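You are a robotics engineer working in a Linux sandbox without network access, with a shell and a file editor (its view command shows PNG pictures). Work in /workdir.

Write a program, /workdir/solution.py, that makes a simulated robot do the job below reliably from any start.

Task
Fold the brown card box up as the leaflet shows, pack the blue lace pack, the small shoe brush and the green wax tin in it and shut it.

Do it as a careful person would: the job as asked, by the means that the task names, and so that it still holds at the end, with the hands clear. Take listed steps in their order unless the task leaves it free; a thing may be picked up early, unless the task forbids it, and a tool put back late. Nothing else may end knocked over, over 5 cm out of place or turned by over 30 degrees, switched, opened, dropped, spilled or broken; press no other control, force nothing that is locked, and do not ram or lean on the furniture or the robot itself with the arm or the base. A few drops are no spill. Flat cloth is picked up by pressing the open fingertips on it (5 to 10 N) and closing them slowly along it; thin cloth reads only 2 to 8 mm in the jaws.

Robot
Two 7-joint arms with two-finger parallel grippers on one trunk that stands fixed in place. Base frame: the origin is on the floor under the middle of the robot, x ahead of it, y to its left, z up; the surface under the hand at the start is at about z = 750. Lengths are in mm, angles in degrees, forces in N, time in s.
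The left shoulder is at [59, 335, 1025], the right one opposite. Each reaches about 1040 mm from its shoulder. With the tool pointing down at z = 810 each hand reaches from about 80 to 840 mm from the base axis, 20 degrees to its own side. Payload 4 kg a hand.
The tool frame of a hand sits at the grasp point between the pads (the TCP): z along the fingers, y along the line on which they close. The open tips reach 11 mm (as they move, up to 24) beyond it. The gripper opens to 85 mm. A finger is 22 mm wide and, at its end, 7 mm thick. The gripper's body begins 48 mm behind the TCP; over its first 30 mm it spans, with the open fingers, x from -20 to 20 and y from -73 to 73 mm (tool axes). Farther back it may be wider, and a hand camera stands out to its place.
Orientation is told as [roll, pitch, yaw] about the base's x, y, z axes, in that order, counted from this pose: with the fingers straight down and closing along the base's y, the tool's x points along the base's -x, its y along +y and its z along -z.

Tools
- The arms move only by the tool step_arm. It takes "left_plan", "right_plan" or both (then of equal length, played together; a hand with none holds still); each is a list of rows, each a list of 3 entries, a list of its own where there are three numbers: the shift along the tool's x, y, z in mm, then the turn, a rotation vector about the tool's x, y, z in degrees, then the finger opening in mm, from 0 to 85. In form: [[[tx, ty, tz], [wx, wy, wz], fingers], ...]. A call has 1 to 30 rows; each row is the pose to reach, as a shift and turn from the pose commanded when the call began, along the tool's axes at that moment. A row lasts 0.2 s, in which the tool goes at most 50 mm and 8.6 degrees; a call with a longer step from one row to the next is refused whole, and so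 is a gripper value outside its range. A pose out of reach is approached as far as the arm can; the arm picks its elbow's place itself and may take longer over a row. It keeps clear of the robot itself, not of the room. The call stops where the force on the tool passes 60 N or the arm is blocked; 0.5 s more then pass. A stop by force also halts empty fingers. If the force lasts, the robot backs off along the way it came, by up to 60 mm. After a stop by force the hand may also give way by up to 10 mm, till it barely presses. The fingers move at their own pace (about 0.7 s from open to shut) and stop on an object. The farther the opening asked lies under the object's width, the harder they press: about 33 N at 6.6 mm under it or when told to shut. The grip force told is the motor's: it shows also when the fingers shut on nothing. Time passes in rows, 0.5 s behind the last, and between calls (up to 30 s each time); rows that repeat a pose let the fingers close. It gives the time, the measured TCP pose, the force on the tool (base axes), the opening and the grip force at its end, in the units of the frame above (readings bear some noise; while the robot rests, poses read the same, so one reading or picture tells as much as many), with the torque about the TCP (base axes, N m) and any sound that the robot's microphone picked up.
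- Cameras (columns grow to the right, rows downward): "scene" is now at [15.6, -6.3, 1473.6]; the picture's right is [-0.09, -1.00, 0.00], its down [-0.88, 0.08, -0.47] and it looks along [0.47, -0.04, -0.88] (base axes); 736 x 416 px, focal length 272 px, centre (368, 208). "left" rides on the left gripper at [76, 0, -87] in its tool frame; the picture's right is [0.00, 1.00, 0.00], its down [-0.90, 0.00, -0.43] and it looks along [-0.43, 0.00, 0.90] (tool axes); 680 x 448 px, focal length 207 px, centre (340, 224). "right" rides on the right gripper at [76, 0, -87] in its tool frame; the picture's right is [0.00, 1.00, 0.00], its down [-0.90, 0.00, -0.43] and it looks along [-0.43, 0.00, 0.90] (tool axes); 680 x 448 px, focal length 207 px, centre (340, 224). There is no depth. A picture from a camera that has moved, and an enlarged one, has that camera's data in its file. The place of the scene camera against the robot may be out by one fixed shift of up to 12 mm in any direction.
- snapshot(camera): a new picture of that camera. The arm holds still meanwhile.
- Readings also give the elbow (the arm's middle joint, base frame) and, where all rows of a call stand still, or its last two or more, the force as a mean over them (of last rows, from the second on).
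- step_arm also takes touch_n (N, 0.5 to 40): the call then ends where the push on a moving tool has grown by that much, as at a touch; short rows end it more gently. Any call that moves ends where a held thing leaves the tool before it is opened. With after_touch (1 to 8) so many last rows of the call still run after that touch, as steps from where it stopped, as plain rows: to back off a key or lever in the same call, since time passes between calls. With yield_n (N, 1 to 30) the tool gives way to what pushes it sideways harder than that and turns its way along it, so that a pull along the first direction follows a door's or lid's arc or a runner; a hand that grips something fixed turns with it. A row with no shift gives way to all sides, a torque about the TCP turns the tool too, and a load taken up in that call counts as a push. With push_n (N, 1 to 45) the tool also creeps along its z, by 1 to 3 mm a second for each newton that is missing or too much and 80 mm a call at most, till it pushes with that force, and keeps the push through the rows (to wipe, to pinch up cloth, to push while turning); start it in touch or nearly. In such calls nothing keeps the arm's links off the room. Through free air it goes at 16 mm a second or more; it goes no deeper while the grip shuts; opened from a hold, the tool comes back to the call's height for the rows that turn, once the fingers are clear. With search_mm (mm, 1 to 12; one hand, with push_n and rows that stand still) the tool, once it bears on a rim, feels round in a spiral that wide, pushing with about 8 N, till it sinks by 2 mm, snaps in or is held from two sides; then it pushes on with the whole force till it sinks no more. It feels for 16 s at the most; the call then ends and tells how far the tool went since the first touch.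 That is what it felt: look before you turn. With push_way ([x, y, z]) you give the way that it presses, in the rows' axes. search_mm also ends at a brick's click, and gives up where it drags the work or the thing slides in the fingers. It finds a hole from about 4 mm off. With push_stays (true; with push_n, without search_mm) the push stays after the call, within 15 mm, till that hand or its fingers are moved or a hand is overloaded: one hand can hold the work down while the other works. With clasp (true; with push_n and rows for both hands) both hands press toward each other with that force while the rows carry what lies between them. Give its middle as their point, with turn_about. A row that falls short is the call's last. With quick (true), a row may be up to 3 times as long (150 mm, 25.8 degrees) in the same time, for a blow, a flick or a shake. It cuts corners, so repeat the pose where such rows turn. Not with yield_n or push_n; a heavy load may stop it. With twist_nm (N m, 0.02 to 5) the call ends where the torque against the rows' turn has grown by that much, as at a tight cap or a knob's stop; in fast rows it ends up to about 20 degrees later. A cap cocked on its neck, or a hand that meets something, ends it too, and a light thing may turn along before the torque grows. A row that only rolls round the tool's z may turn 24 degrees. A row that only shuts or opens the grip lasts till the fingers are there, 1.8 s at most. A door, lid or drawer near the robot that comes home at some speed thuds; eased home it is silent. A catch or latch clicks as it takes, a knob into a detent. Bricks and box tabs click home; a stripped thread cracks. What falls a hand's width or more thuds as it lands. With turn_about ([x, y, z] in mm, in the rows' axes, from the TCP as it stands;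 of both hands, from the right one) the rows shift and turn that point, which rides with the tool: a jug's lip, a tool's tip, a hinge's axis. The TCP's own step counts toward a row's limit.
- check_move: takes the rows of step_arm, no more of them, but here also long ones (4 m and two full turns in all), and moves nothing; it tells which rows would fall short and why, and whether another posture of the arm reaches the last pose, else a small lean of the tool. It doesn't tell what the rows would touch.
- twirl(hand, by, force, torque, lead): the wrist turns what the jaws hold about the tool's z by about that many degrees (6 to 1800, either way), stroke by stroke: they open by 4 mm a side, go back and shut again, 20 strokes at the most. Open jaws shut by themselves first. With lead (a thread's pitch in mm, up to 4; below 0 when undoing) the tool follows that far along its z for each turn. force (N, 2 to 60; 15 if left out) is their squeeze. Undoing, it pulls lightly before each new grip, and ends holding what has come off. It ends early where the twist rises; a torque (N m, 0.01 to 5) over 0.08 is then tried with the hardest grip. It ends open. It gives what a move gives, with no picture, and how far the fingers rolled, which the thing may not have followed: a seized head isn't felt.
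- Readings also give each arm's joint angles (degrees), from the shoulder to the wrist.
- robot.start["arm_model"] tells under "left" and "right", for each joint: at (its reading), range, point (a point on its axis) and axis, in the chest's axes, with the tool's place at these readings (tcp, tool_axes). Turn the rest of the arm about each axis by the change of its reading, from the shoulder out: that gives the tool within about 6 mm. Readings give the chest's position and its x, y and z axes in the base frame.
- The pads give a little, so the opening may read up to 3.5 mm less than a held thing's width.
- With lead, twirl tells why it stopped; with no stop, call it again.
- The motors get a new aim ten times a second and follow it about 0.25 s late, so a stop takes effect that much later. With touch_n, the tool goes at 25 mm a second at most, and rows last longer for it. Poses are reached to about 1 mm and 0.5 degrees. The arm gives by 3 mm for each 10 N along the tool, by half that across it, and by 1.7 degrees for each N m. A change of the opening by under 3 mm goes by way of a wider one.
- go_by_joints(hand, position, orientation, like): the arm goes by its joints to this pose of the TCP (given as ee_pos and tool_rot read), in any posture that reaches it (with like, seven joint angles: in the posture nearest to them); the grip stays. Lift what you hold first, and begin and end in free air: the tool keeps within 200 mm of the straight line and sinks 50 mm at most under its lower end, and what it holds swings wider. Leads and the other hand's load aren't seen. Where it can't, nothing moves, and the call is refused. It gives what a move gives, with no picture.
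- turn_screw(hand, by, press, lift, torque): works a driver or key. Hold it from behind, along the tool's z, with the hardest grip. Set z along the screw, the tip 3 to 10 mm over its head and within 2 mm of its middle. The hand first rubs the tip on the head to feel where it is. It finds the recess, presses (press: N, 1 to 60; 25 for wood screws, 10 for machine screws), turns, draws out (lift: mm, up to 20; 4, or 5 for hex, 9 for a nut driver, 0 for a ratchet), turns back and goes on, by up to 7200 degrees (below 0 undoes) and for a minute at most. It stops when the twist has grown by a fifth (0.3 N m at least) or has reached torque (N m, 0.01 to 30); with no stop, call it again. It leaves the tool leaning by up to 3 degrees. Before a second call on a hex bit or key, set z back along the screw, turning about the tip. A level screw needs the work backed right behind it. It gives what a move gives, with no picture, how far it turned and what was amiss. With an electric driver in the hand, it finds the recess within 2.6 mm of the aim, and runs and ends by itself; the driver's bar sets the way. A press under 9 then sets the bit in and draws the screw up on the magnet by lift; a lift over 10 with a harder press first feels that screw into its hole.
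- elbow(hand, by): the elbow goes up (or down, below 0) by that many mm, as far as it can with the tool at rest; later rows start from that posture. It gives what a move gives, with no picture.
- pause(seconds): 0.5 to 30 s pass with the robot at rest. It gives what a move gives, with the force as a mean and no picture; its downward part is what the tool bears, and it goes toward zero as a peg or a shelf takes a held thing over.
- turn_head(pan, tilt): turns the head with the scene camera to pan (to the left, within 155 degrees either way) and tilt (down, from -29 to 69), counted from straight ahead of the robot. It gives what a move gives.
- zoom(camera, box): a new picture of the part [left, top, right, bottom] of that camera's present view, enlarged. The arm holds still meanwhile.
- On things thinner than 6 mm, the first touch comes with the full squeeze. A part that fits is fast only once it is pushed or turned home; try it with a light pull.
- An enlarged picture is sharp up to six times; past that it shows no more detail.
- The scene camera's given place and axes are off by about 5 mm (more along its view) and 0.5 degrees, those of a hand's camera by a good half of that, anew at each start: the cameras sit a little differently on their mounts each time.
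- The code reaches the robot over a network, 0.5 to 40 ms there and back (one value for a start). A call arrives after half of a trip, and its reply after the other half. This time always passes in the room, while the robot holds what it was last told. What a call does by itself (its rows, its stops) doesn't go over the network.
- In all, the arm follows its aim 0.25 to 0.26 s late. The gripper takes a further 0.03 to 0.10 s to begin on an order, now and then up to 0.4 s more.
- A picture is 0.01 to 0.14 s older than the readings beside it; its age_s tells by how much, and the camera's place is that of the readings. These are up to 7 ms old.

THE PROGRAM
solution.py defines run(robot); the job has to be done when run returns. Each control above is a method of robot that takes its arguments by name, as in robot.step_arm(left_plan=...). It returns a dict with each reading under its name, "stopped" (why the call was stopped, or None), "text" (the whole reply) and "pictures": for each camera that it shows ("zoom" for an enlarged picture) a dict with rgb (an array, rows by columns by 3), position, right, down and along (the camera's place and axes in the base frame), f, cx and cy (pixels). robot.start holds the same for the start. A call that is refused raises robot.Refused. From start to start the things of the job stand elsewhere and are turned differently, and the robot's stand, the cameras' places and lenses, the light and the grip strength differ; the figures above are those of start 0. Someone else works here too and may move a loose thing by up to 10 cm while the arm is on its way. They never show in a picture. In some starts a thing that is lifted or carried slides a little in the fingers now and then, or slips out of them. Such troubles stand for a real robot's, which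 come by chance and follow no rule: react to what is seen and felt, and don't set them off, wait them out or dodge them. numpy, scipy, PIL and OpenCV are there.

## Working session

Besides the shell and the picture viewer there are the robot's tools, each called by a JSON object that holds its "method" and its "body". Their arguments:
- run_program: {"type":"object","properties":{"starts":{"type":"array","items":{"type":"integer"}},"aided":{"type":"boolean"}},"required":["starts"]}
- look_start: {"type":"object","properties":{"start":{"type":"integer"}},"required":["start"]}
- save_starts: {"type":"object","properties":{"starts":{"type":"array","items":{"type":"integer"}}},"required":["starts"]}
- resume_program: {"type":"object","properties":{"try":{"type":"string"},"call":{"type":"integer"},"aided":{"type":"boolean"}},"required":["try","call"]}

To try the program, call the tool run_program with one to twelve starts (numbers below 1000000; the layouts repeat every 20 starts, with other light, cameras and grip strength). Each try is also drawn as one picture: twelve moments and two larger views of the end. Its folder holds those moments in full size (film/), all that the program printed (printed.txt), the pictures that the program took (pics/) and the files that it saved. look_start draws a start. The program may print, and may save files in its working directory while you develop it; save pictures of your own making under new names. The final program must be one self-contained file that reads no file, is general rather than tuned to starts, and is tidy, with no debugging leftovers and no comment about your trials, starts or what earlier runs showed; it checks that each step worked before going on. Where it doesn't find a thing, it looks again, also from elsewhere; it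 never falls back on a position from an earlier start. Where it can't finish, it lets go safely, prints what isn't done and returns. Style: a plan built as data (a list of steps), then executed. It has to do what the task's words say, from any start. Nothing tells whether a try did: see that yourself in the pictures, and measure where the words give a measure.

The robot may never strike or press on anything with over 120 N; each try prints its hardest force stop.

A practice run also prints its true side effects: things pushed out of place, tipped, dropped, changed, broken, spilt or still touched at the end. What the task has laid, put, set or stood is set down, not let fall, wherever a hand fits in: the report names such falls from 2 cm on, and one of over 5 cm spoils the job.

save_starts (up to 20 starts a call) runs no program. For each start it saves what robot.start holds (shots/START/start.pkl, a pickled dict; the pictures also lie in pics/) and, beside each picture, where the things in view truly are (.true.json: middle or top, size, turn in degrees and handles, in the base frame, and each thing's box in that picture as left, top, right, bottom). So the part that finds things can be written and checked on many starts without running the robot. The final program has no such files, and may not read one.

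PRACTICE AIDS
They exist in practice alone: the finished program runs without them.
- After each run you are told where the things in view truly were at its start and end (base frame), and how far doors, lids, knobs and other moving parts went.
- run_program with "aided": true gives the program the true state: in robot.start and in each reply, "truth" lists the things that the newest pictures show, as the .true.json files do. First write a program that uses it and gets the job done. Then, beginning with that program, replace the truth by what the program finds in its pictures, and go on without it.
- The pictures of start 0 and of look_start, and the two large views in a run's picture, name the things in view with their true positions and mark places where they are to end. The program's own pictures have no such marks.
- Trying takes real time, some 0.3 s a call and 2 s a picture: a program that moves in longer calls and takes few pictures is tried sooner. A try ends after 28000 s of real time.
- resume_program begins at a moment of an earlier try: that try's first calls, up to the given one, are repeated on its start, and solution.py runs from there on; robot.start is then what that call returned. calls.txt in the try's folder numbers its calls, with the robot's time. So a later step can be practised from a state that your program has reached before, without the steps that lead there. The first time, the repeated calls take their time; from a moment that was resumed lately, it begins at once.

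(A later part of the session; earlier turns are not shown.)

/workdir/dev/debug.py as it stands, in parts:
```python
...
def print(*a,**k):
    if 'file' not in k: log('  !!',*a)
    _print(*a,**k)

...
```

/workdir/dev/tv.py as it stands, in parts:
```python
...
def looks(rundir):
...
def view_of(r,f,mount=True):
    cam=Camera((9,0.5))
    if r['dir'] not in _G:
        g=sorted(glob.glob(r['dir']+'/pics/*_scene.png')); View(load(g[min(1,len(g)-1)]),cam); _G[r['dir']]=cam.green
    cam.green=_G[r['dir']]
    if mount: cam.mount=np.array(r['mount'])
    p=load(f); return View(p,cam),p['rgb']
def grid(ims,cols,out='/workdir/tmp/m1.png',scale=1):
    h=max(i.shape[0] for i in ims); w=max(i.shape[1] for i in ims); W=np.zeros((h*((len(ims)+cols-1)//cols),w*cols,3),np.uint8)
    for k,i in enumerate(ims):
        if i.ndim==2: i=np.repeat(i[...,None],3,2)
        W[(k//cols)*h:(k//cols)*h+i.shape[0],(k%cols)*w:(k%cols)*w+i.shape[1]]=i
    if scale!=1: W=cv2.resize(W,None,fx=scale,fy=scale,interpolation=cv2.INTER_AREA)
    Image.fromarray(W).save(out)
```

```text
truly, parts that move: brown card box left side turns from 90 (shut) to 0 (open) degrees: 0 at the start, 0 to 150.4 on the way, 89.2 at the end; brown card box back wall turns from 90 (shut) to 0 (open) degrees: -0 at the start, -0.7 to 90.5 on the way, 87.3 at the end; brown card box left back ear turns from 90 (shut) to 0 (open) degrees: 0 at the start, -43.4 to 153.6 on the way, 89.4 at the end; brown card box front wall turns from 90 (shut) to 0 (open) degrees: -0 at the start, -0 to 90.7 on the way, 89.4 at the end; brown card box right side turns from 90 (shut) to 0 (open) degrees: 0 at the start, 0 to 152.6 on the way, 89.8 at the end; brown card box left front ear turns from 90 (shut) to 0 (open) degrees: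 -0 at the start, -40.5 to 155.1 on the way, 89.6 at the end; brown card box wall top turns from 90 (shut) to 0 (open) degrees: -0 at the start, -0 to 97.4 on the way, 86.7 at the end; brown card box right back ear turns from 90 (shut) to 0 (open) degrees: 0 at the start, -51.4 to 160.6 on the way, 89.4 at the end
Trying to fold the front ears in: the card is caught.
Trying to fold the front ears in: the near front ear stands at only 24 degrees.
Trying to pack the green wax tin: the green wax tin is not between the fingers.
Trying to pack the green wax tin: the green wax tin does not lie in its place in the box.
The box is folded, packed and shut.

start 160: the program ran to its end; ended at 544 s after 290 calls; force stops 0; side effects: none; picture: runs/037_start160/film.png
truly, at the start (base frame, mm): brown card box middle [478.0, -141.0, 751.0], turned 169.0 degrees; blue lace pack middle [572.0, 273.0, 759.0], turned 110.0 degrees; brown card box inside top [478.0, -143.0, 753.0], turned 169.0 degrees; small shoe brush middle [479.0, 139.0, 760.0], turned -42.0 degrees; green wax tin middle [315.0, 201.0, 760.0], turned 30.0 degrees; brown card box back wall middle [460.0, -240.0, 751.0], turned to -0.0 degrees (shut 90.0, open 0.0); brown card box left side middle [587.0, -162.0, 751.0], turned to 0.0 degrees (shut 90.0, open 0.0); brown card box left back ear middle [568.0, -260.0, 751.0], turned to 0.0 degrees (shut 90.0, open 0.0); brown card box front wall middle [497.0, -42.0, 751.0], turned to -0.0 degrees (shut 90.0, open 0.0); brown card box right side middle [370.0, -120.0, 751.0], turned to 0.0 degrees (shut 90.0, open 0.0); brown card box left front ear middle [606.0, -61.0, 751.0], turned to -0.0 degrees (shut 90.0, open 0.0); brown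 card box right back ear middle [351.0, -219.0, 751.0], turned to 0.0 degrees (shut 90.0, open 0.0); brown card box lid middle [442.0, -334.0, 751.0], turned to 0.0 degrees (shut 90.0, open 0.0); brown card box wall top middle [502.0, -15.0, 751.0], turned to -0.0 degrees (shut 90.0, open 0.0); brown card box left lid wing middle [540.0, -355.0, 751.0], turned to 0.0 degrees (shut 90.0, open 0.0); brown card box inner wall middle [507.0, 11.0, 751.0], turned to 0.0 degrees (shut 90.0, open 0.0)
truly, at the end (base frame, mm): brown card box middle [432.0, -68.0, 751.0], turned -180.0 degrees; blue lace pack middle [408.0, -44.0, 762.0], turned -180.0 degrees; brown card box inside top [432.0, -70.0, 753.0], turned -180.0 degrees; small shoe brush middle [409.0, -100.0, 763.0], turned 0.0 degrees; green wax tin middle [474.0, -70.0, 763.0], turned 29.0 degrees; brown card box wall top middle [432.0, 5.0, 800.0], turned to 84.3 degrees (shut 90.0, open 0.0); brown card box front wall middle [432.0, 8.0, 776.0], turned to 89.4 degrees (shut 90.0, open 0.0); brown card box lid flap middle [432.0, -3.0, 779.0], turned to 86.8 degrees (shut 90.0, open 0.0); brown card box inner wall middle [432.0, 1.0, 777.0], turned to 94.8 degrees (shut 90.0, open 0.0); brown card box lid middle [432.0, -76.0, 799.0], turned to 92.9 degrees (shut 90.0, open 0.0); brown card box right lid wing middle [351.0, -73.0, 781.0], turned to 90.9 degrees (shut 90.0, open 0.0); brown card box left side middle [519.0, -68.0, 776.0], turned to 89.3 degrees (shut 90.0, open 0.0); brown card box right side middle [346.0, -69.0, 776.0], turned to 90.2 degrees (shut 90.0, open 0.0); brown card box back wall middle [433.0, -146.0, 776.0], turned to 87.4 degrees (shut 90.0, open 0.0); leaflet middle [776.0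, -51.0, 883.0], turned -100.0 degrees
truly, parts that move: brown card box back wall turns from 90 (shut) to 0 (open) degrees: -0 at the start, -0.7 to 90.5 on the way, 87.4 at the end; brown card box left side turns from 90 (shut) to 0 (open) degrees: 0 at the start, 0 to 149.3 on the way, 89.3 at the end; brown card box left back ear turns from 90 (shut) to 0 (open) degrees: 0 at the start, -38.4 to 152.4 on the way, 89.5 at the end; brown card box front wall turns from 90 (shut) to 0 (open) degrees: -0 at the start, -0 to 90.6 on the way, 89.4 at the end; brown card box right side turns from 90 (shut) to 0 (open) degrees: 0 at the start, 0 to 156.6 on the way, 90.2 at the end; brown card box left front ear turns from 90 (shut) to 0 (open) degrees: -0 at the start, -38.5 to 153.4 on the way, 89.6 at the end; brown card box right back ear turns from 90 (shut) to 0 (open) degrees: 0 at the start, -64.9 to 159.4 on the way, 89.4 at the end; brown card box lid turns from 90 (shut) to 0 (open) degrees: 0 at the start, -0.3 to 92.9 on the way, 92.9 at the end
Trying to fold the front ears in: the card is caught.
Trying to fold the front ears in: the near front ear stands at only 14 degrees.
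Trying to fold the near wing in: the near wing stands at only 78 degrees.
The box is folded, packed and shut.

start 164: the program ran to its end; ended at 501 s after 274 calls; force stops 0; side effects: none; picture: runs/037_start164/film.png
truly, at the start (base frame, mm): brown card box middle [326.0, -141.0, 751.0], turned 173.0 degrees; blue lace pack middle [246.0, 98.0, 759.0], turned 113.0 degrees; brown card box inside top [326.0, -142.0, 753.0], turned 173.0 degrees; small shoe brush middle [328.0, 204.0, 760.0], turned -164.0 degrees; green wax tin middle [476.0, 186.0, 760.0], turned -77.0 degrees; brown card box left front ear middle [448.0, -52.0, 751.0], turned to -0.0 degrees (shut 90.0, open 0.0); brown card box left side middle [436.0, -154.0, 751.0], turned to 0.0 degrees (shut 90.0, open 0.0); leaflet middle [685.0, -54.0, 883.0], turned -92.0 degrees; brown card box front wall middle [338.0, -41.0, 751.0], turned to -0.0 degrees (shut 90.0, open 0.0); brown card box wall top middle [342.0, -13.0, 751.0], turned to -0.0 degrees (shut 90.0, open 0.0); brown card box inner wall middle [345.0, 13.0, 751.0], turned to 0.0 degrees (shut 90.0, open 0.0); brown card box left back ear middle [423.0, -254.0, 751.0], turned to 0.0 degrees (shut 90.0, open 0.0); brown card box back wall middle [314.0, -241.0, 751.0], turned to -0.0 degrees (shut 90.0, open 0.0); brown card box right front ear middle [229.0, -25.0, 751.0], turned to -0.0 degrees (shut 90.0, open 0.0); brown card box right side middle [216.0, -127.0, 751.0], turned to 0.0 degrees (shut 90.0, open 0.0); brown card box left lid wing middle [401.0, -351.0, 751.0], turned to 0.0 degrees (shut 90.0, open 0.0)
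truly, at the end (base frame, mm): brown card box middle [430.0, -76.0, 751.0], turned -180.0 degrees; blue lace pack middle [405.0, -52.0, 762.0], turned 180.0 degrees; brown card box inside top [430.0, -78.0, 753.0], turned -180.0 degrees; small shoe brush middle [401.0, -110.0, 763.0], turned -180.0 degrees; green wax tin middle [470.0, -76.0, 763.0], turned -77.0 degrees; brown card box wall top middle [430.0, -3.0, 800.0], turned to 84.2 degrees (shut 90.0, open 0.0); brown card box front wall middle [430.0, 1.0, 776.0], turned to 89.4 degrees (shut 90.0, open 0.0); brown card box lid flap middle [430.0, -11.0, 780.0], turned to 87.1 degrees (shut 90.0, open 0.0); brown card box inner wall middle [430.0, -6.0, 777.0], turned to 94.9 degrees (shut 90.0, open 0.0); brown card box lid middle [430.0, -83.0, 800.0], turned to 92.5 degrees (shut 90.0, open 0.0); brown card box left lid wing middle [512.0, -80.0, 781.0], turned to 90.0 degrees (shut 90.0, open 0.0); brown card box right lid wing middle [349.0, -81.0, 781.0], turned to 91.0 degrees (shut 90.0, open 0.0); brown card box left side middle [517.0, -76.0, 776.0], turned to 89.2 degrees (shut 90.0, open 0.0); brown card box right side middle [344.0, -76.0, 776.0], turned to 89.9 degrees (shut 90.0, open 0.0); brown card box back wall middle [431.0, -154.0, 776.0], turned to 87.3 degrees (shut 90.0, open 0.0); brown card box left back ear middle [490.0, -149.0, 776.0], turned to 89.4 degrees (shut 90.0, open 0.0)
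truly, parts that move: brown card box left front ear turns from 90 (shut) to 0 (open) degrees: -0 at the start, -30.7 to 158.7 on the way, 89.6 at the end; brown card box left side turns from 90 (shut) to 0 (open) degrees: 0 at the start, 0 to 147.4 on the way, 89.2 at the end; brown card box front wall turns from 90 (shut) to 0 (open) degrees: -0 at the start, -0 to 90.6 on the way, 89.4 at the end; brown card box wall top turns from 90 (shut) to 0 (open) degrees: -0 at the start, -0 to 97 on the way, 84.2 at the end; brown card box inner wall turns from 90 (shut) to 0 (open) degrees: 0 at the start, 0 to 108.2 on the way, 94.9 at the end; brown card box left back ear turns from 90 (shut) to 0 (open) degrees: 0 at the start, -30.6 to 156 on the way, 89.4 at the end; brown card box back wall turns from 90 (shut) to 0 (open) degrees: -0 at the start, -1 to 90.5 on the way, 87.3 at the end; brown card box right front ear turns from 90 (shut) to 0 (open) degrees: -0 at the start, -66.2 to 159.5 on the way, 89.6 at the end
Trying to fold the front ears in: the card is caught.
Trying to fold the front ears in: the near front ear stands at only 20 degrees.
The box is folded, packed and shut.

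start 167: the program ran to its end; ended at 414 s after 220 calls; force stops 0; side effects: none; picture: runs/037_start167/film.png
truly, at the start (base frame, mm): brown card box middle [373.0, -41.0, 751.0], turned -172.0 degrees; blue lace pack middle [424.0, 238.0, 759.0], turned 87.0 degrees; brown card box inside top [374.0, -43.0, 753.0], turned -172.0 degrees; small shoe brush middle [587.0, 201.0, 760.0], turned 87.0 degrees; green wax tin middle [629.0, 86.0, 760.0], turned -162.0 degrees; brown card box left back ear middle [496.0, -126.0, 751.0], turned to 0.0 degrees (shut 90.0, open 0.0); brown card box left side middle [483.0, -26.0, 751.0], turned to 0.0 degrees (shut 90.0, open 0.0); brown card box back wall middle [387.0, -141.0, 751.0], turned to -0.0 degrees (shut 90.0, open 0.0); brown card box left lid wing middle [499.0, -225.0, 751.0], turned to 0.0 degrees (shut 90.0, open 0.0); brown card box lid middle [399.0, -235.0, 751.0], turned to -0.0 degrees (shut 90.0, open 0.0); brown card box left front ear middle [469.0, 75.0, 751.0], turned to -0.0 degrees (shut 90.0, open 0.0); brown card box front wall middle [360.0, 59.0, 751.0], turned to -0.0 degrees (shut 90.0, open 0.0); brown card box right back ear middle [277.0, -155.0, 751.0], turned to 0.0 degrees (shut 90.0, open 0.0); brown card box right side middle [264.0, -56.0, 751.0], turned to 0.0 degrees (shut 90.0, open 0.0); leaflet middle [712.0, -223.0, 883.0], turned -103.0 degrees; brown card box wall top middle [356.0, 86.0, 751.0], turned to -0.0 degrees (shut 90.0, open 0.0)
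truly, at the end (base frame, mm): brown card box middle [438.0, -78.0, 751.0], turned -180.0 degrees; blue lace pack middle [424.0, 238.0, 759.0], turned 87.0 degrees; brown card box inside top [438.0, -79.0, 753.0], turned -180.0 degrees; small shoe brush middle [587.0, 201.0, 760.0], turned 87.0 degrees; green wax tin middle [629.0, 86.0, 760.0], turned -162.0 degrees; brown card box lid flap middle [440.0, -311.0, 892.0], turned to 1.2 degrees (shut 90.0, open 0.0); brown card box lid middle [439.0, -244.0, 830.0], turned to 3.3 degrees (shut 90.0, open 0.0); brown card box wall top middle [437.0, -4.0, 800.0], turned to 84.1 degrees (shut 90.0, open 0.0); brown card box left lid wing middle [519.0, -234.0, 846.0], turned to 96.9 degrees (shut 90.0, open 0.0); brown card box front wall middle [437.0, -1.0, 776.0], turned to 89.4 degrees (shut 90.0, open 0.0); brown card box right lid wing middle [339.0, -247.0, 832.0], turned to 0.2 degrees (shut 90.0, open 0.0); brown card box inner wall middle [437.0, -8.0, 777.0], turned to 94.9 degrees (shut 90.0, open 0.0); brown card box left front ear middle [495.0, -4.0, 776.0], turned to 89.6 degrees (shut 90.0, open 0.0); brown card box right front ear middle [380.0, -5.0, 776.0], turned to 89.6 degrees (shut 90.0, open 0.0); brown card box left side middle [525.0, -77.0, 776.0], turned to 89.0 degrees (shut 90.0, open 0.0); brown card box right side middle [351.0, -78.0, 776.0], turned to 89.1 degrees (shut 90.0, open 0.0)
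truly, parts that move: brown card box left back ear turns from 90 (shut) to 0 (open) degrees: 0 at the start, -29.8 to 157.2 on the way, 87.1 at the end; brown card box left side turns from 90 (shut) to 0 (open) degrees: 0 at the start, 0 to 147.3 on the way, 89 at the end; brown card box back wall turns from 90 (shut) to 0 (open) degrees: -0 at the start, -0.9 to 86.4 on the way, 39.3 at the end; brown card box left lid wing turns from 90 (shut) to 0 (open) degrees: 0 at the start, 0 to 165.5 on the way, 96.9 at the end; brown card box lid turns from 90 (shut) to 0 (open) degrees: -0 at the start, -0.3 to 16.7 on the way, 3.3 at the end; brown card box left front ear turns from 90 (shut) to 0 (open) degrees: -0 at the start, -29.9 to 162.5 on the way, 89.6 at the end; brown card box front wall turns from 90 (shut) to 0 (open) degrees: -0 at the start, -0 to 90.8 on the way, 89.4 at the end; brown card box right back ear turns from 90 (shut) to 0 (open) degrees: 0 at the start, -46.8 to 156.6 on the way, 86.8 at the end
Trying to fold the front ears in: the card is caught.
Trying to fold the front ears in: the near front ear stands at only 22 degrees.
Trying to fold the far wing in: the far wing stands at only 6 degrees.
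Trying to fold the far wing in: the card is not between the fingers.
Trying to fold the far wing in: the far wing stands at only -4 degrees.
Trying to fold the far wing in: the card is not between the fingers.
Trying to fold the far wing in: the far wing stands at only -2 degrees.
Trying to fold the far wing in: the card is not between the fingers.
Trying to fold the far wing in: the far wing stands at only 4 degrees.
Not done: fold the far wing in; fold the near wing in; fold the flap in; pack the blue lace pack; pack the small shoe brush; pack the green wax tin; shut the lid.

start 170: the program ran to its end; ended at 508 s after 274 calls; force stops 0; side effects: none; picture: runs/037_start170/film.png
truly, at the start (base frame, mm): brown card box middle [396.0, -54.0, 751.0], turned -162.0 degrees; blue lace pack middle [295.0, 223.0, 759.0], turned -127.0 degrees; brown card box inside top [396.0, -55.0, 753.0], turned -162.0 degrees; small shoe brush middle [424.0, 278.0, 760.0], turned 52.0 degrees; green wax tin middle [581.0, 261.0, 760.0], turned -177.0 degrees; brown card box front wall middle [364.0, 42.0, 751.0], turned to -0.0 degrees (shut 90.0, open 0.0); brown card box right side middle [290.0, -88.0, 751.0], turned to 0.0 degrees (shut 90.0, open 0.0); brown card box back wall middle [427.0, -149.0, 751.0], turned to -0.0 degrees (shut 90.0, open 0.0); brown card box wall top middle [356.0, 68.0, 751.0], turned to -0.0 degrees (shut 90.0, open 0.0); brown card box right front ear middle [259.0, 9.0, 751.0], turned to -0.0 degrees (shut 90.0, open 0.0); brown card box left side middle [501.0, -19.0, 751.0], turned to 0.0 degrees (shut 90.0, open 0.0); brown card box inner wall middle [347.0, 94.0, 751.0], turned to -0.0 degrees (shut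 90.0, open 0.0); brown card box right back ear middle [322.0, -183.0, 751.0], turned to 0.0 degrees (shut 90.0, open 0.0); brown card box left front ear middle [469.0, 78.0, 751.0], turned to -0.0 degrees (shut 90.0, open 0.0); brown card box left back ear middle [532.0, -115.0, 751.0], turned to 0.0 degrees (shut 90.0, open 0.0); brown card box lid middle [456.0, -240.0, 751.0], turned to 0.0 degrees (shut 90.0, open 0.0)
truly, at the end (base frame, mm): brown card box middle [431.0, -68.0, 751.0], turned 180.0 degrees; blue lace pack middle [408.0, -43.0, 762.0], turned 180.0 degrees; small shoe brush middle [409.0, -101.0, 763.0], turned 0.0 degrees; green wax tin middle [476.0, -67.0, 763.0], turned -176.0 degrees; brown card box wall top middle [432.0, 5.0, 800.0], turned to 86.0 degrees (shut 90.0, open 0.0); brown card box front wall middle [432.0, 9.0, 776.0], turned to 89.4 degrees (shut 90.0, open 0.0); brown card box lid flap middle [432.0, -3.0, 782.0], turned to 87.5 degrees (shut 90.0, open 0.0); brown card box inner wall middle [432.0, 2.0, 776.0], turned to 93.1 degrees (shut 90.0, open 0.0); brown card box lid middle [431.0, -75.0, 800.0], turned to 92.0 degrees (shut 90.0, open 0.0); brown card box right lid wing middle [349.0, -72.0, 782.0], turned to 89.0 degrees (shut 90.0, open 0.0); brown card box right side middle [345.0, -68.0, 776.0], turned to 90.0 degrees (shut 90.0, open 0.0); brown card box left side middle [518.0, -69.0, 776.0], turned to 89.1 degrees (shut 90.0, open 0.0); brown card box back wall middle [431.0, -146.0, 776.0], turned to 87.3 degrees (shut 90.0, open 0.0); brown card box right back ear middle [371.0, -141.0, 775.0], turned to 89.4 degrees (shut 90.0, open 0.0); brown card box left back ear middle [491.0, -142.0, 776.0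], turned to 89.4 degrees (shut 90.0, open 0.0); leaflet middle [709.0, -73.0, 883.0], turned -94.0 degrees
truly, parts that move: brown card box front wall turns from 90 (shut) to 0 (open) degrees: -0 at the start, -0 to 90.6 on the way, 89.4 at the end; brown card box right side turns from 90 (shut) to 0 (open) degrees: 0 at the start, 0 to 155.7 on the way, 90 at the end; brown card box back wall turns from 90 (shut) to 0 (open) degrees: -0 at the start, -0.8 to 90.5 on the way, 87.3 at the end; brown card box wall top turns from 90 (shut) to 0 (open) degrees: -0 at the start, -0 to 96.4 on the way, 86 at the end; brown card box right front ear turns from 90 (shut) to 0 (open) degrees: -0 at the start, -62.1 to 159.6 on the way, 89.6 at the end; brown card box left side turns from 90 (shut) to 0 (open) degrees: 0 at the start, 0 to 150.5 on the way, 89.1 at the end; brown card box inner wall turns from 90 (shut) to 0 (open) degrees: -0 at the start, -0 to 108.3 on the way, 93.1 at the end; brown card box right back ear turns from 90 (shut) to 0 (open) degrees: 0 at the start, -62 to 155.4 on the way, 89.4 at the end
Trying to fold the front ears in: the card is caught.
Trying to fold the front ears in: the near front ear stands at only 24 degrees.
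The box is folded, packed and shut.
```

```bash
cd /workdir/runs; for n in 152 155 153; do echo $n; awk '/^== fold the front ears/,/^== ok: fold the front ears/' 037_start$n/log.txt | grep -E "fold_ear |go_gently|@|stopped" | cut -c1-125 | head -9; done; for n in 152 153 154 155 156 157 158 159 160 164 167 170; do echo "$n $(grep -E 'SF=.*EfN' 037_start$n/log.txt | head -1 | cut -d'|' -f2)"; done
```

```text
152
  @67 look a0.99 0.2s box[430 -138 -0] err[0.9 2.5 0.2] | 
   #71 fold_ear t=134 L[-138 92 93] F[0 -0 -1] w0.0 R[-1 -34 9] F[-4 1 22] w0.0 e185 
   #72 fold_ear t=135 L[-134 93 5] F[-0 0 -1] w0.0 R[-1 -34 9] F[-3 0 21] w0.0 e145 
     stopped: stopped in row 8 (left hand): the force on the tool changed by as much as was asked; the commanded pose now li
   #73 go_gently t=139 L[-64 117 9] F[0 0 0] w0.0 R[2 -37 9] F[-0 0 2] w0.0 e171 
  @79 look a0.99 0.8s box[450 -152 -6] err[0.9 2.1 -0.1] | EfF=-12/-12 EfN=4/5
  @81 look a0.99 0.2s box[450 -152 -6] err[0.6 2.3 -0.1] | 
  @86 look a1.00 0.2s box[430 -134 0] err[0.9 1.6 -0.1] | 
  @89 look a1.00 0.2s box[430 -134 0] err[0.8 1.7 -0.1] | 
155
  @63 look a1.00 0.2s box[431 -144 0] err[0.1 1.5 -0.1] | 
   #67 fold_ear t=122 L[-135 101 92] F[-1 -1 -0] w0.0 R[0 -34 8] F[-2 -1 21] w0.0 e198 
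   #68 fold_ear t=123 L[-130 100 11] F[0 -1 -0] w0.0 R[0 -34 8] F[-2 -1 21] w0.0 e166 
     stopped: stopped in row 8 (left hand): the force on the tool changed by as much as was asked; the commanded pose now li
   #69 go_gently t=127 L[-64 114 12] F[-1 -1 0] w0.0 R[3 -36 9] F[-1 -0 2] w0.0 e184 
  @75 look a1.00 0.8s box[444 -156 -4] err[0.0 1.4 -0.2] | EfF=-16/-16 EfN=24/25
  @77 look a1.00 0.2s box[444 -156 -4] err[-0.1 1.5 -0.2] | 
   #81 fold_ear t=145 L[-126 103 93] F[-0 -0 0] w0.0 R[1 -35 8] F[-4 -3 22] w0.1 e204 
   #82 fold_ear t=146 L[-127 108 10] F[-0 1 0] w0.0 R[1 -35 8] F[-3 -3 21] w0.1 e172 
153
  @63 look a1.00 0.2s box[433 -196 -1] err[0.3 2.2 -0.2] | 
   #67 fold_ear t=120 L[-135 95 91] F[0 0 -0] w0.0 R[1 -36 8] F[-2 -6 24] w0.0 e176 
   #68 fold_ear t=121 L[-136 95 9] F[-1 0 -0] w0.0 R[1 -36 8] F[-3 -6 24] w0.0 e141 
   #69 go_gently t=128 L[-62 39 15] F[-0 0 0] w0.0 R[2 -36 8] F[-1 -5 23] w0.0 e118 
   #71 fold_ear t=133 L[-3 129 104] F[-1 0 -1] w0.0 R[2 -36 8] F[0 -4 22] w0.0 e207 
   #72 fold_ear t=134 L[124 105 90] F[0 -0 -0] w0.0 R[2 -36 8] F[-1 -4 23] w0.0 e165 
   #73 fold_ear t=136 L[127 106 11] F[1 -0 -0] w0.0 R[2 -36 8] F[-1 -4 23] w0.0 e163 
   #74 go_gently t=143 L[60 39 15] F[-1 -0 1] w0.0 R[2 -36 8] F[-0 -4 24] w0.0 e123 
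   #76 fold_ear t=149 L[1 131 107] F[0 0 0] w0.0 R[2 -36 8] F[0 -4 24] w0.0 e209 
152  SF=86/? SN=92/? EbF=-14/-12 EbN=-36/-34 EfF=-12/-12 EfN=-34/-34
153  SF=84/? SN=92/91 EbF=-14/-12 EbN=-32/? EfF=-12/-12 EfN=-32/-32
154  SF=84/? SN=92/? EbF=-14/-12 EbN=-34/-33 EfF=-12/-12 EfN=-32/-33
155  SF=86/? SN=90/89 EbF=-18/-16 EbN=-26/? EfF=-18/-16 EfN=-26/-26
156  SF=86/? SN=90/? EbF=-16/-13 EbN=-28/-27 EfF=-14/-13 EfN=-28/-27
157  SF=86/? SN=92/91 EbF=-14/-13 EbN=-36/? EfF=-14/-13 EfN=-36/-35
158  SF=88/? SN=90/89 EbF=-22/-21 EbN=-26/? EfF=-20/-20 EfN=-26/-27
159  SF=86/? SN=88/? EbF=-22/-21 EbN=-24/-25 EfF=-18/-19 EfN=-24/-25
160  SF=86/? SN=92/91 EbF=-18/-16 EbN=-36/? EfF=-16/-16 EfN=-34/-34
164  SF=84/? SN=92/91 EbF=-14/-13 EbN=-36/? EfF=-12/-13 EfN=-34/-35
167  SF=86/? SN=88/? EbF=-14/-13 EbN=-22/-22 EfF=-14/-13 EfN=-22/-22
170  SF=86/? SN=90/? EbF=-22/-20 EbN=-32/-32 EfF=-20/-20 EfN=-30/-32
```

```bash
cd /workdir/runs; for n in 152 153 154 155 156 157 158 159 160 164 167 170; do echo "--- $n"; awk '/^== fold the far wing/,/^== ok: fold the near wing/' 037_start$n/log.txt | grep -E "squeeze_wing|WN=|WF=" | awk '/squeeze_wing/{k++; if(k==6) {sub(/.*R\[/,"R["); printf "%s ", $0}; next} {k=0; sub(/.*err/,"err"); print}' | cut -c1-170; done; awk '/^== shut the lid/,/^== FAILED/' 037_start153/log.txt | cut -c1-150 | head -32
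```

```text
--- 152
R[70 -68 149] F[5 -2 0] w6.6 e93  err[1.3 1.4 -0.6] | WF=90/?
R[-68 -68 148] F[-6 -1 1] w4.9 e89  err[0.9 1.6 -0.3] | WN=94/?
--- 153
R[68 -69 149] F[7 -1 -1] w5.9 e93  err[0.5 1.7 -0.5] | WF=90/?
R[-69 -68 147] F[-7 -0 1] w7.3 e93  err[0.7 1.5 0.2] | WN=84/?
R[-68 -69 148] F[-4 -1 -1] w5.7 e87  err[0.2 1.8 -0.4] | WN=104/?
--- 154
R[68 -69 148] F[5 -2 1] w6.6 e86  err[-0.0 0.6 -0.7] | WF=86/?
R[69 -69 149] F[5 0 -1] w40.5 e85  err[-0.1 -1.2 -0.9] | WF=66/67
R[70 -68 151] F[4 -2 0] w6.1 e81  err[-0.4 0.5 0.2] | WF=94/?
R[-69 -69 148] F[-6 -1 1] w4.7 e79  err[-0.4 -0.2 0.2] | WN=92/?
--- 155
R[70 -69 149] F[5 -1 -0] w9.1 e90  err[0.5 1.0 0.1] | WF=94/?
R[-71 -69 148] F[-9 -1 2] w4.1 e88  err[0.1 0.6 0.3] | WN=92/?
--- 156
R[69 -70 149] F[6 -1 0] w6.6 e90  err[1.2 -0.1 -0.7] | WF=90/?
R[-69 -68 147] F[-7 -1 2] w7.4 e88  err[0.6 -0.4 -0.7] | WN=80/?
R[-67 -70 148] F[-5 -2 0] w5.6 e85  err[1.4 -0.2 -0.4] | WN=94/?
--- 157
R[68 -69 148] F[6 -3 1] w6.1 e100  err[0.8 0.5 -0.4] | WF=90/?
R[-69 -68 147] F[-6 -1 2] w4.3 e98  err[-0.0 1.2 -0.1] | WN=102/?
--- 158
R[71 -71 149] F[9 -1 1] w4.9 e89  err[-0.4 -0.6 -0.0] | WF=92/?
R[-66 -68 149] F[-5 -0 1] w8.3 e86  err[-0.8 -1.0 -0.0] | WN=98/?
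--- 159
R[69 -70 150] F[5 -1 1] w6.1 e88  err[-0.2 -1.3 0.3] | WF=90/?
R[-67 -68 148] F[-6 -1 0] w5.4 e86  err[0.4 -0.2 0.1] | WN=104/?
--- 160
R[69 -71 150] F[6 -2 1] w6.0 e89  err[0.2 1.8 -0.5] | WF=90/?
R[-69 -69 148] F[-8 -0 0] w8.3 e84  err[0.4 1.1 -0.3] | WN=78/?
R[-68 -68 148] F[-6 -1 1] w5.7 e78  err[0.5 1.2 -0.7] | WN=94/?
--- 164
R[70 -69 149] F[7 -1 1] w5.1 e86  err[-1.1 1.3 0.2] | WF=90/?
R[-69 -69 148] F[-8 -1 1] w5.1 e85  err[-1.5 1.1 -0.4] | WN=94/?
--- 167
R[68 -69 148] F[5 -1 0] w8.5 e82  err[-1.1 -0.1 -0.6] | WF=6/?
err[-1.0 -0.8 -0.6] | WF=6/97
err[-0.6 -0.6 -0.5] | WF=-4/97
err[-0.7 -0.6 -0.5] | WF=-4/97
err[-1.4 -0.5 -0.5] | WF=-2/97
err[-1.4 -0.6 -0.6] | WF=-2/97
err[-0.7 -1.3 -0.7] | WF=4/97
--- 170
R[69 -70 151] F[7 -1 0] w5.8 e84  err[0.4 0.4 -0.2] | WF=90/?
R[-69 -68 148] F[-8 -1 2] w4.8 e78  err[-0.1 -0.1 -0.4] | WN=92/?
== shut the lid #257
   #258 park t=489 L[0 241 170] F[0 -1 -0] w0.1 R[0 -290 245] F[0 -1 0] w0.0 e261 
  @259 look a1.00 0.3s box[431 -79 0] err[1.0 -0.2 -0.4] | 
   #260 take_stance t=490 L[0 150 170] F[1 0 -0] w0.1 e280 [22 20 10 112 -44 50 17]
   #261 bring_lid_over t=492 R[2 -233 69] F[0 1 0] w53.9 e280 
   #262 bring_lid_over t=494 L[0 67 63] F[0 1 1] w0.1 e302 
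   #263 bring_lid_over t=495 L[0 69 53] F[-1 1 10] w0.1 e302 
   #264 bring_lid_over t=498 R[-2 -31 133] F[-1 -1 1] w53.8 e302 
   #265 bring_lid_over t=500 R[-2 -72 64] F[-1 -1 2] w54.3 e302 
   #266 go_gently t=501 R[-2 -59 54] F[-1 -1 3] w54.3 e302 
   #267 tuck_flap t=503 L[1 53 154] F[0 -1 1] w26.7 e282 
   #268 go_gently t=506 L[0 43 106] F[0 3 1] w27.3 R[-1 -58 50] F[1 -2 2] w54.3 e275 
     stopped: stopped in row 5 (left hand): the force on the tool changed by as much as was asked; the commanded pose now li
   #269 go_gently t=508 L[0 51 75] F[-1 4 2] w28.3 R[-1 -58 42] F[-0 -3 1] w54.3 e284 
  !! Trying to shut the lid: the card is caught.
   #270 let_go t=510 R[-2 -66 54] F[0 0 -0] w64.2 e284 
   #271 let_go t=511 R[-2 -100 146] F[0 1 0] w64.2 e284 
   #272 let_go t=513 L[-0 59 85] F[0 -1 0] w37.9 e289 
   #273 let_go t=514 L[-1 94 178] F[-1 1 1] w37.9 e306 
   #274 park t=516 L[-0 149 169] F[0 0 1] w0.0 R[3 -291 244] F[-0 -0 0] w0.0 e301 
  @276 look a1.00 0.5s box[432 -82 1] err[0.5 -0.2 0.3] | LID=80/78 FL=95/89
  !! Trying to shut the lid: the lid stands open.
  @277 look a1.00 0.3s box[431 -82 1] err[0.5 -0.2 0.4] | FL=95/89
   #278 cover_lid t=523 R[-4 -60 50] F[1 1 0] w54.3 e301 
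   #279 cover_lid t=525 L[1 68 97] F[-0 0 -1] w44.2 e163 
     stopped: stopped in row 2 (left hand): the force on the tool changed by as much as was asked; the commanded pose now li
   #280 go_gently t=527 L[0 65 78] F[-1 1 4] w44.7 R[-1 -56 42] F[-0 -0 1] w54.3 e163 
  !! Trying to shut the lid: the card is caught.
   #281 let_go t=529 R[-0 -65 53] F[0 -1 0] w64.0 e160 
   #282 let_go t=530 R[-2 -98 146] F[-1 0 0] w64.0 e160 
   #283 let_go t=532 L[0 68 92] F[-0 -0 0] w54.7 e164 
   #284 let_go t=533 L[0 82 197] F[-0 0 -1] w54.7 e206 
```

```bash
cd /workdir/dev; cat > /tmp/t1.py <<'E'
exec(open('/workdir/dev/tv.py').read())
ims=[]
for run,n in (('037_start153',259),('037_start153',276),('037_start167',None),):
    L=looks('/workdir/runs/'+run)
    r,f=[x for x in L if x[0]['n']==n or (n is None and 'far wing' in x[0]['names'])][0]
    v,rgb=view_of(r,f); print(r['true'],r['items'] and {k:(v and (v['centre'],v.get('size'))) for k,v in r['items'].items()},r['truebox'])
    ims.append(rgb)
ims.append(np.stack([v.card,v.table,v.card*0],-1).astype(np.uint8)*200)
grid(ims,2,scale=1.2)
E
python3 /tmp/t1.py
```

```text
{'far side': 89.0, 'near side': 89.9, 'far front ear': 89.6, 'near front ear': 89.6, 'front wall': 89.4, 'wall top': 85.2, 'inner wall': 93.9, 'lid': 2.4, 'flap': 53.0, 'far wing': 91.3, 'near wing': 101.0} {'blue lace pack': ([406.0, -55.0, 762.0], [80.0, 40.0, 19.0]), 'small shoe brush': ([407.0, -113.0, 763.0], [85.0, 28.0, 21.0]), 'green wax tin': ([474.0, -80.0, 763.0], [52.0, 52.0, 20.0])} [432.0, -79.0, 0.0]
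{'far side': 89.0, 'near side': 89.9, 'far front ear': 89.6, 'near front ear': 89.6, 'front wall': 89.4, 'wall top': 85.2, 'inner wall': 93.9, 'lid': 78.5, 'flap': 89.0, 'far wing': 91.2, 'near wing': 100.7} {'blue lace pack': ([407.0, -57.0, 762.0], [80.0, 40.0, 19.0]), 'small shoe brush': ([408.0, -116.0, 763.0], [85.0, 28.0, 21.0]), 'green wax tin': ([475.0, -82.0, 763.0], [52.0, 52.0, 20.0])} [432.0, -82.0, 1.0]
{'back wall': 41.1, 'far side': 89.1, 'near side': 89.1, 'far back ear': 87.3, 'near back ear': 87.0, 'far front ear': 89.6, 'near front ear': 89.6, 'front wall': 89.6, 'wall top': 87.1, 'inner wall': 93.5, 'flap': 1.3} {'blue lace pack': ([424.0, 238.0, 759.0], [80.0, 40.0, 19.0]), 'small shoe brush': ([587.0, 201.0, 760.0], [85.0, 28.0, 21.0]), 'green wax tin': ([629.0, 86.0, 760.0], [52.0, 52.0, 20.0])} [435.0, -80.0, 0.0]
```

View /workdir/tmp/m1.png

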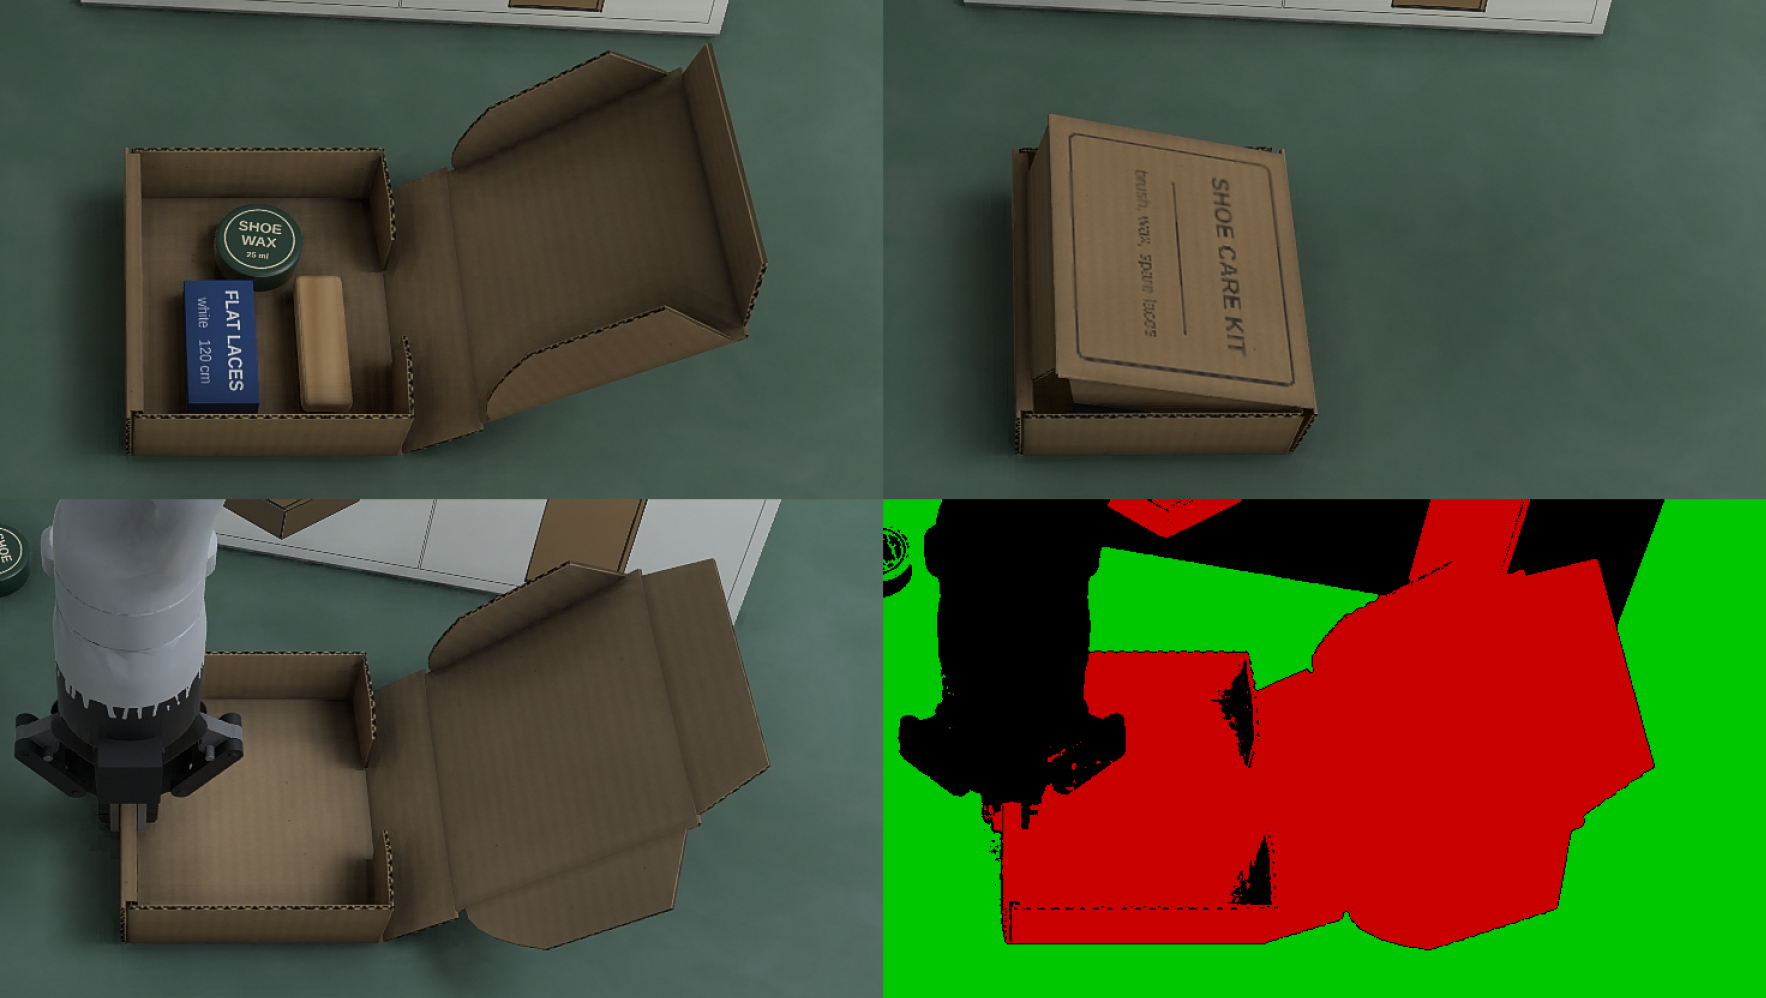

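```bash
cd /workdir/runs; for d in 035_start14[1235689] 037*; do awk '/^== shut the lid/,/^== (ok|FAILED): shut/' $d/log.txt | grep -E "@" | head -2 | sed -E 's/.*(box.*\]) \|.*/\1/' | tr '\n' ' ' | sed "s/^/${d: -3} /"; awk '/^== shut the lid/,/^== (ok|FAILED): shut/' $d/log.txt | grep -E "L\[.*w2[678].*R\[" | head -2 | sed -E 's/.*t=[0-9]+ //; s/ w[0-9.]+//g; s/ e[0-9]+//' | tr '\n' '|'; echo; done; cat 037_start153/calls.txt | sed -n 266,271p | cut -c1-200
```

```text
141 box[435 -68 -0] err[-2.8 -0.6 0.1] box[434 -67 -0] err[-1.5 0.7 0.1] L[2 42 105] F[-0 4 2] R[-1 -57 50] F[1 -3 3] |L[4 51 67] F[0 4 2] R[-1 -55 40] F[0 -3 2] |
142 box[435 -76 0] err[-2.6 -1.5 -0.4] box[434 -74 0] err[-1.5 -0.2 -0.1] L[-0 44 105] F[-0 4 0] R[0 -58 49] F[-0 -3 3] |L[0 52 66] F[0 5 2] R[0 -56 39] F[0 -2 2] |
143 box[435 -125 -0] err[-3.0 0.6 0.2] box[430 -69 -0] err[-3.1 -0.2 0.0] L[1 43 105] F[-1 3 2] R[1 -58 49] F[-0 -3 2] |L[1 51 66] F[-0 5 2] R[2 -56 40] F[1 -3 1] |
145 box[435 -72 0] err[-2.0 -0.8 -0.3] box[433 -70 0] err[-1.1 0.1 -0.2] L[1 44 105] F[1 3 1] R[1 -57 49] F[-0 -4 2] |L[1 51 65] F[-0 4 1] R[1 -56 40] F[1 -4 2] |
146 box[435 -77 1] err[-2.2 -0.9 0.5] box[434 -77 0] err[-0.7 0.8 -0.5] L[3 43 105] F[1 5 1] R[-0 -57 48] F[-0 -3 2] |L[3 51 65] F[-0 3 -0] R[-1 -56 39] F[0 -3 2] |
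148 box[445 -80 0] err[-2.3 -1.3 -0.5] box[443 -80 1] err[-0.9 -0.4 0.3] L[2 43 103] F[1 3 1] R[0 -59 49] F[1 -3 0] |L[2 51 65] F[1 4 2] R[0 -57 39] F[-0 -2 -0] |
149 box[434 -73 -0] err[-3.3 -1.1 0.2] box[433 -73 0] err[-2.0 0.7 -0.1] L[1 42 106] F[1 3 1] R[1 -58 50] F[-0 -3 2] |L[1 50 66] F[1 3 2] R[1 -56 41] F[0 -4 1] |
152 box[431 -73 0] err[1.0 -0.1 -0.3] box[431 -72 0] err[1.3 -1.1 -0.3] L[-3 42 106] F[-1 4 1] R[0 -60 48] F[-1 -3 2] |L[-3 51 67] F[0 3 -1] R[0 -56 39] F[0 -3 4] |
153 box[431 -79 0] err[1.0 -0.2 -0.4] box[432 -82 1] err[0.5 -0.2 0.3] L[0 43 106] F[0 3 1] R[-1 -58 50] F[1 -2 2] |L[0 51 75] F[-1 4 2] R[-1 -58 42] F[-0 -3 1] |
154 box[432 -70 0] err[-0.4 -2.3 -0.4] box[432 -66 1] err[-0.4 -2.5 -0.6] L[0 43 105] F[1 3 1] R[-0 -58 49] F[-2 -3 2] |L[1 51 66] F[0 2 1] R[0 -56 39] F[-1 -3 2] |
155 box[432 -68 0] err[0.4 -1.0 -0.1] box[431 -65 1] err[1.0 -1.3 -0.6] L[2 43 104] F[-0 3 2] R[-1 -57 49] F[-1 -3 2] |L[2 52 65] F[0 5 1] R[0 -56 41] F[0 -5 2] |
156 box[430 -67 0] err[1.2 -2.4 -0.0] box[430 -61 0] err[1.3 -2.6 -0.1] L[3 45 105] F[1 3 1] R[-0 -57 48] F[-1 -3 3] |L[4 54 66] F[2 3 0] R[-1 -55 38] F[-0 -2 3] |
157 box[437 -68 0] err[0.8 -0.7 -0.4] box[437 -66 0] err[0.6 -0.9 -0.5] L[2 43 106] F[1 4 3] R[2 -59 47] F[1 -5 2] |L[1 52 66] F[1 4 -0] R[2 -55 38] F[-1 -3 2] |
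158 box[429 -65 0] err[-0.3 -2.1 -0.1] box[430 -61 0] err[0.3 -1.9 -0.4] L[1 43 105] F[-1 4 -0] R[2 -58 49] F[-0 -3 5] |L[1 51 66] F[0 2 2] R[2 -56 39] F[0 -3 2] |
159 box[417 -65 -0] err[0.4 -3.0 0.2] box[417 -62 0] err[-1.4 -1.5 -0.1] L[-1 41 107] F[-0 3 1] R[2 -58 50] F[0 -3 2] |L[-0 51 66] F[0 3 2] R[2 -56 40] F[-0 -4 2] |
160 box[433 -73 0] err[0.2 -1.3 -0.2] box[432 -68 1] err[0.1 -0.1 -0.6] L[1 43 105] F[-1 2 3] R[-1 -56 50] F[0 -3 1] |L[1 53 63] F[1 4 2] R[0 -55 40] F[1 -3 -0] |
164 box[431 -77 0] err[-0.9 -0.1 -0.3] box[431 -76 0] err[-1.1 -0.3 -0.3] L[1 42 104] F[-1 3 1] R[-0 -58 49] F[-1 -3 2] |L[1 51 65] F[0 5 2] R[-0 -56 40] F[1 -3 2] |

170 box[431 -71 -0] err[0.2 -1.9 0.2] box[431 -66 -0] err[-0.0 -1.7 0.3] L[1 42 108] F[1 5 2] R[-0 -57 47] F[-2 -6 3] |L[1 50 67] F[0 4 0] R[0 -55 39] F[0 -4 3] |
266 501.2 s step_arm
267 503.4 s step_arm
268 506.0 s step_arm
269 508.4 s step_arm
270 510.0 s step_arm
271 511.3 s step_arm
```

```bash
cd /workdir/runs; for n in 157 159 155 156 153; do echo "--- $n"; awk '/^== fold the near wing/,/^== ok: fold the near wing/' 037_start$n/log.txt | grep -E "squeeze_wing|WN=|stopped" | sed -E 's/L\[.*w[0-9.]+ R/R/; s/squeeze_wing//; s/ e[0-9]+ $//; s/look.*\|//' | cut -c1-70 | awk 'NR>3' | tr '\n' ';' | tr -s ' '; echo; done; grep -B8 -A3 "refused" 037_start154/log.txt | cut -c1-150;
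```

```text
--- 157
 #201 t=383 R[-83 -59 147] F[-3 0 0] w29.1; #202 t=385 R[-71 -65 147] F[-5 -1 1] w17.7; #203 t=391 R[-69 -68 147] F[-6 -1 2] w4.3; #204 t=394 R[-86 -64 152] F[-1 -0 1] w36.2; #205 t=398 R[-118 -265 158] F[0 -0 -0] w36.2; @207 WN=102/?;
--- 159
 #189 t=371 R[-82 -61 147] F[-2 -0 0] w28.4; #190 t=373 R[-70 -64 148] F[-4 -1 1] w17.7; #191 t=379 R[-67 -68 148] F[-6 -1 0] w5.4; #192 t=382 R[-85 -65 151] F[0 0 0] w36.0; #193 t=386 R[-117 -261 163] F[0 -0 0] w36.0; @195 WN=104/?;
--- 155
 #185 t=363 R[-84 -61 149] F[-3 0 -1] w28.5; #186 t=365 R[-73 -64 147] F[-6 -1 1] w16.7; #187 t=367 R[-71 -69 148] F[-9 -1 2] w4.1; #188 t=369 R[-88 -64 151] F[1 -1 -0] w35.9; #189 t=373 R[-118 -261 165] F[-0 1 -0] w35.9; @191 WN=92/?;
--- 156
 #185 t=369 R[-82 -61 148] F[-3 -1 0] w28.4; #186 t=371 R[-71 -64 146] F[-4 -1 0] w17.9; #187 t=373 R[-69 -68 147] F[-7 -1 2] w7.4; #188 t=375 R[-87 -65 150] F[-0 -1 0] w36.2; #189 t=379 R[-115 -261 164] F[0 -0 0] w36.2; @191 WN=80/?; #199 t=393 R[-123 -278 148] F[0 -0 -0] w42.9; #200 t=394 R[-89 -209 83] F[0 1 0] w42.9; #201 t=397 R[-90 -75 155] F[-0 -1 -0] w42.9; #202 t=400 R[-81 -62 148] F[-1 -1 -0] w29.1; #203 t=402 R[-70 -66 149] F[-2 -1 -0] w18.1; #204 t=404 R[-67 -70 148] F[-5 -2 0] w5.6; #205 t=407 R[-87 -66 151] F[-1 -1 -0] w36.3; #206 t=410 R[-118 -264 161] F[-0 0 0] w35.8; @208 WN=94/?;
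--- 153
 #175 t=352 R[-84 -61 147] F[-2 -1 0] w29.2; #176 t=355 R[-71 -64 147] F[-4 -1 1] w17.9; #177 t=356 R[-69 -68 147] F[-7 -0 1] w7.3; #178 t=359 R[-87 -64 150] F[0 -1 1] w35.7; #179 t=362 R[-119 -259 164] F[0 0 -1] w35.7; @181 WN=84/?; #189 t=377 R[-121 -276 150] F[-0 0 -0] w42.9; #190 t=378 R[-92 -210 86] F[-1 1 1] w42.9; #191 t=381 R[-91 -75 156] F[-1 -1 -1] w42.9; #192 t=384 R[-83 -61 148] F[-1 -0 0] w29.1; #193 t=386 R[-71 -64 148] F[-1 -2 0] w17.6; #194 t=392 R[-68 -69 148] F[-4 -1 -1] w5.7; #195 t=395 R[-88 -65 151] F[1 -1 -1] w35.7; #196 t=399 R[-119 -260 167] F[1 -0 0] w35.7; @198 WN=104/?;
   #173 squeeze_wing t=332 L[-5 72 12] F[-3 3 13] w9.5 R[91 -211 83] F[-0 -0 0] w43.0 e81 
   #174 squeeze_wing t=335 L[-5 72 12] F[-3 3 13] w9.5 R[91 -75 157] F[0 -0 0] w43.0 e81 
   #175 squeeze_wing t=338 L[-5 72 12] F[-3 1 13] w9.5 R[82 -62 149] F[-1 -0 0] w43.7 e81 
   #176 squeeze_wing t=340 L[-5 69 12] F[-0 -1 12] w10.2 R[72 -66 149] F[3 -1 -0] w40.5 e85 
   #177 squeeze_wing t=341 L[-6 69 12] F[-2 -1 12] w10.2 R[69 -69 149] F[5 0 -1] w40.5 e85 
   #178 squeeze_wing t=343 L[-4 69 12] F[-1 -2 11] w9.8 R[89 -65 152] F[2 2 -1] w47.3 e84 
     stopped: stopped in row 14 (right hand): the held thing left the tool; the commanded pose is now the measured one
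   #179 squeeze_wing t=346 L[-5 69 12] F[-1 -0 -0] w9.8 R[100 -227 126] F[0 -2 1] w36.6 e84 
  !! Trying to fold the far wing in: step_arm was refused: row 1 steps farther than a row can; nothing moved.
   #181 let_go t=348 R[104 -235 135] F[-0 1 0] w47.1 e82 
   #182 let_go t=350 R[121 -274 220] F[-0 -1 -0] w47.1 e82 
   #183 let_go t=351 L[-5 70 27] F[-1 -1 0] w19.7 e90 
```

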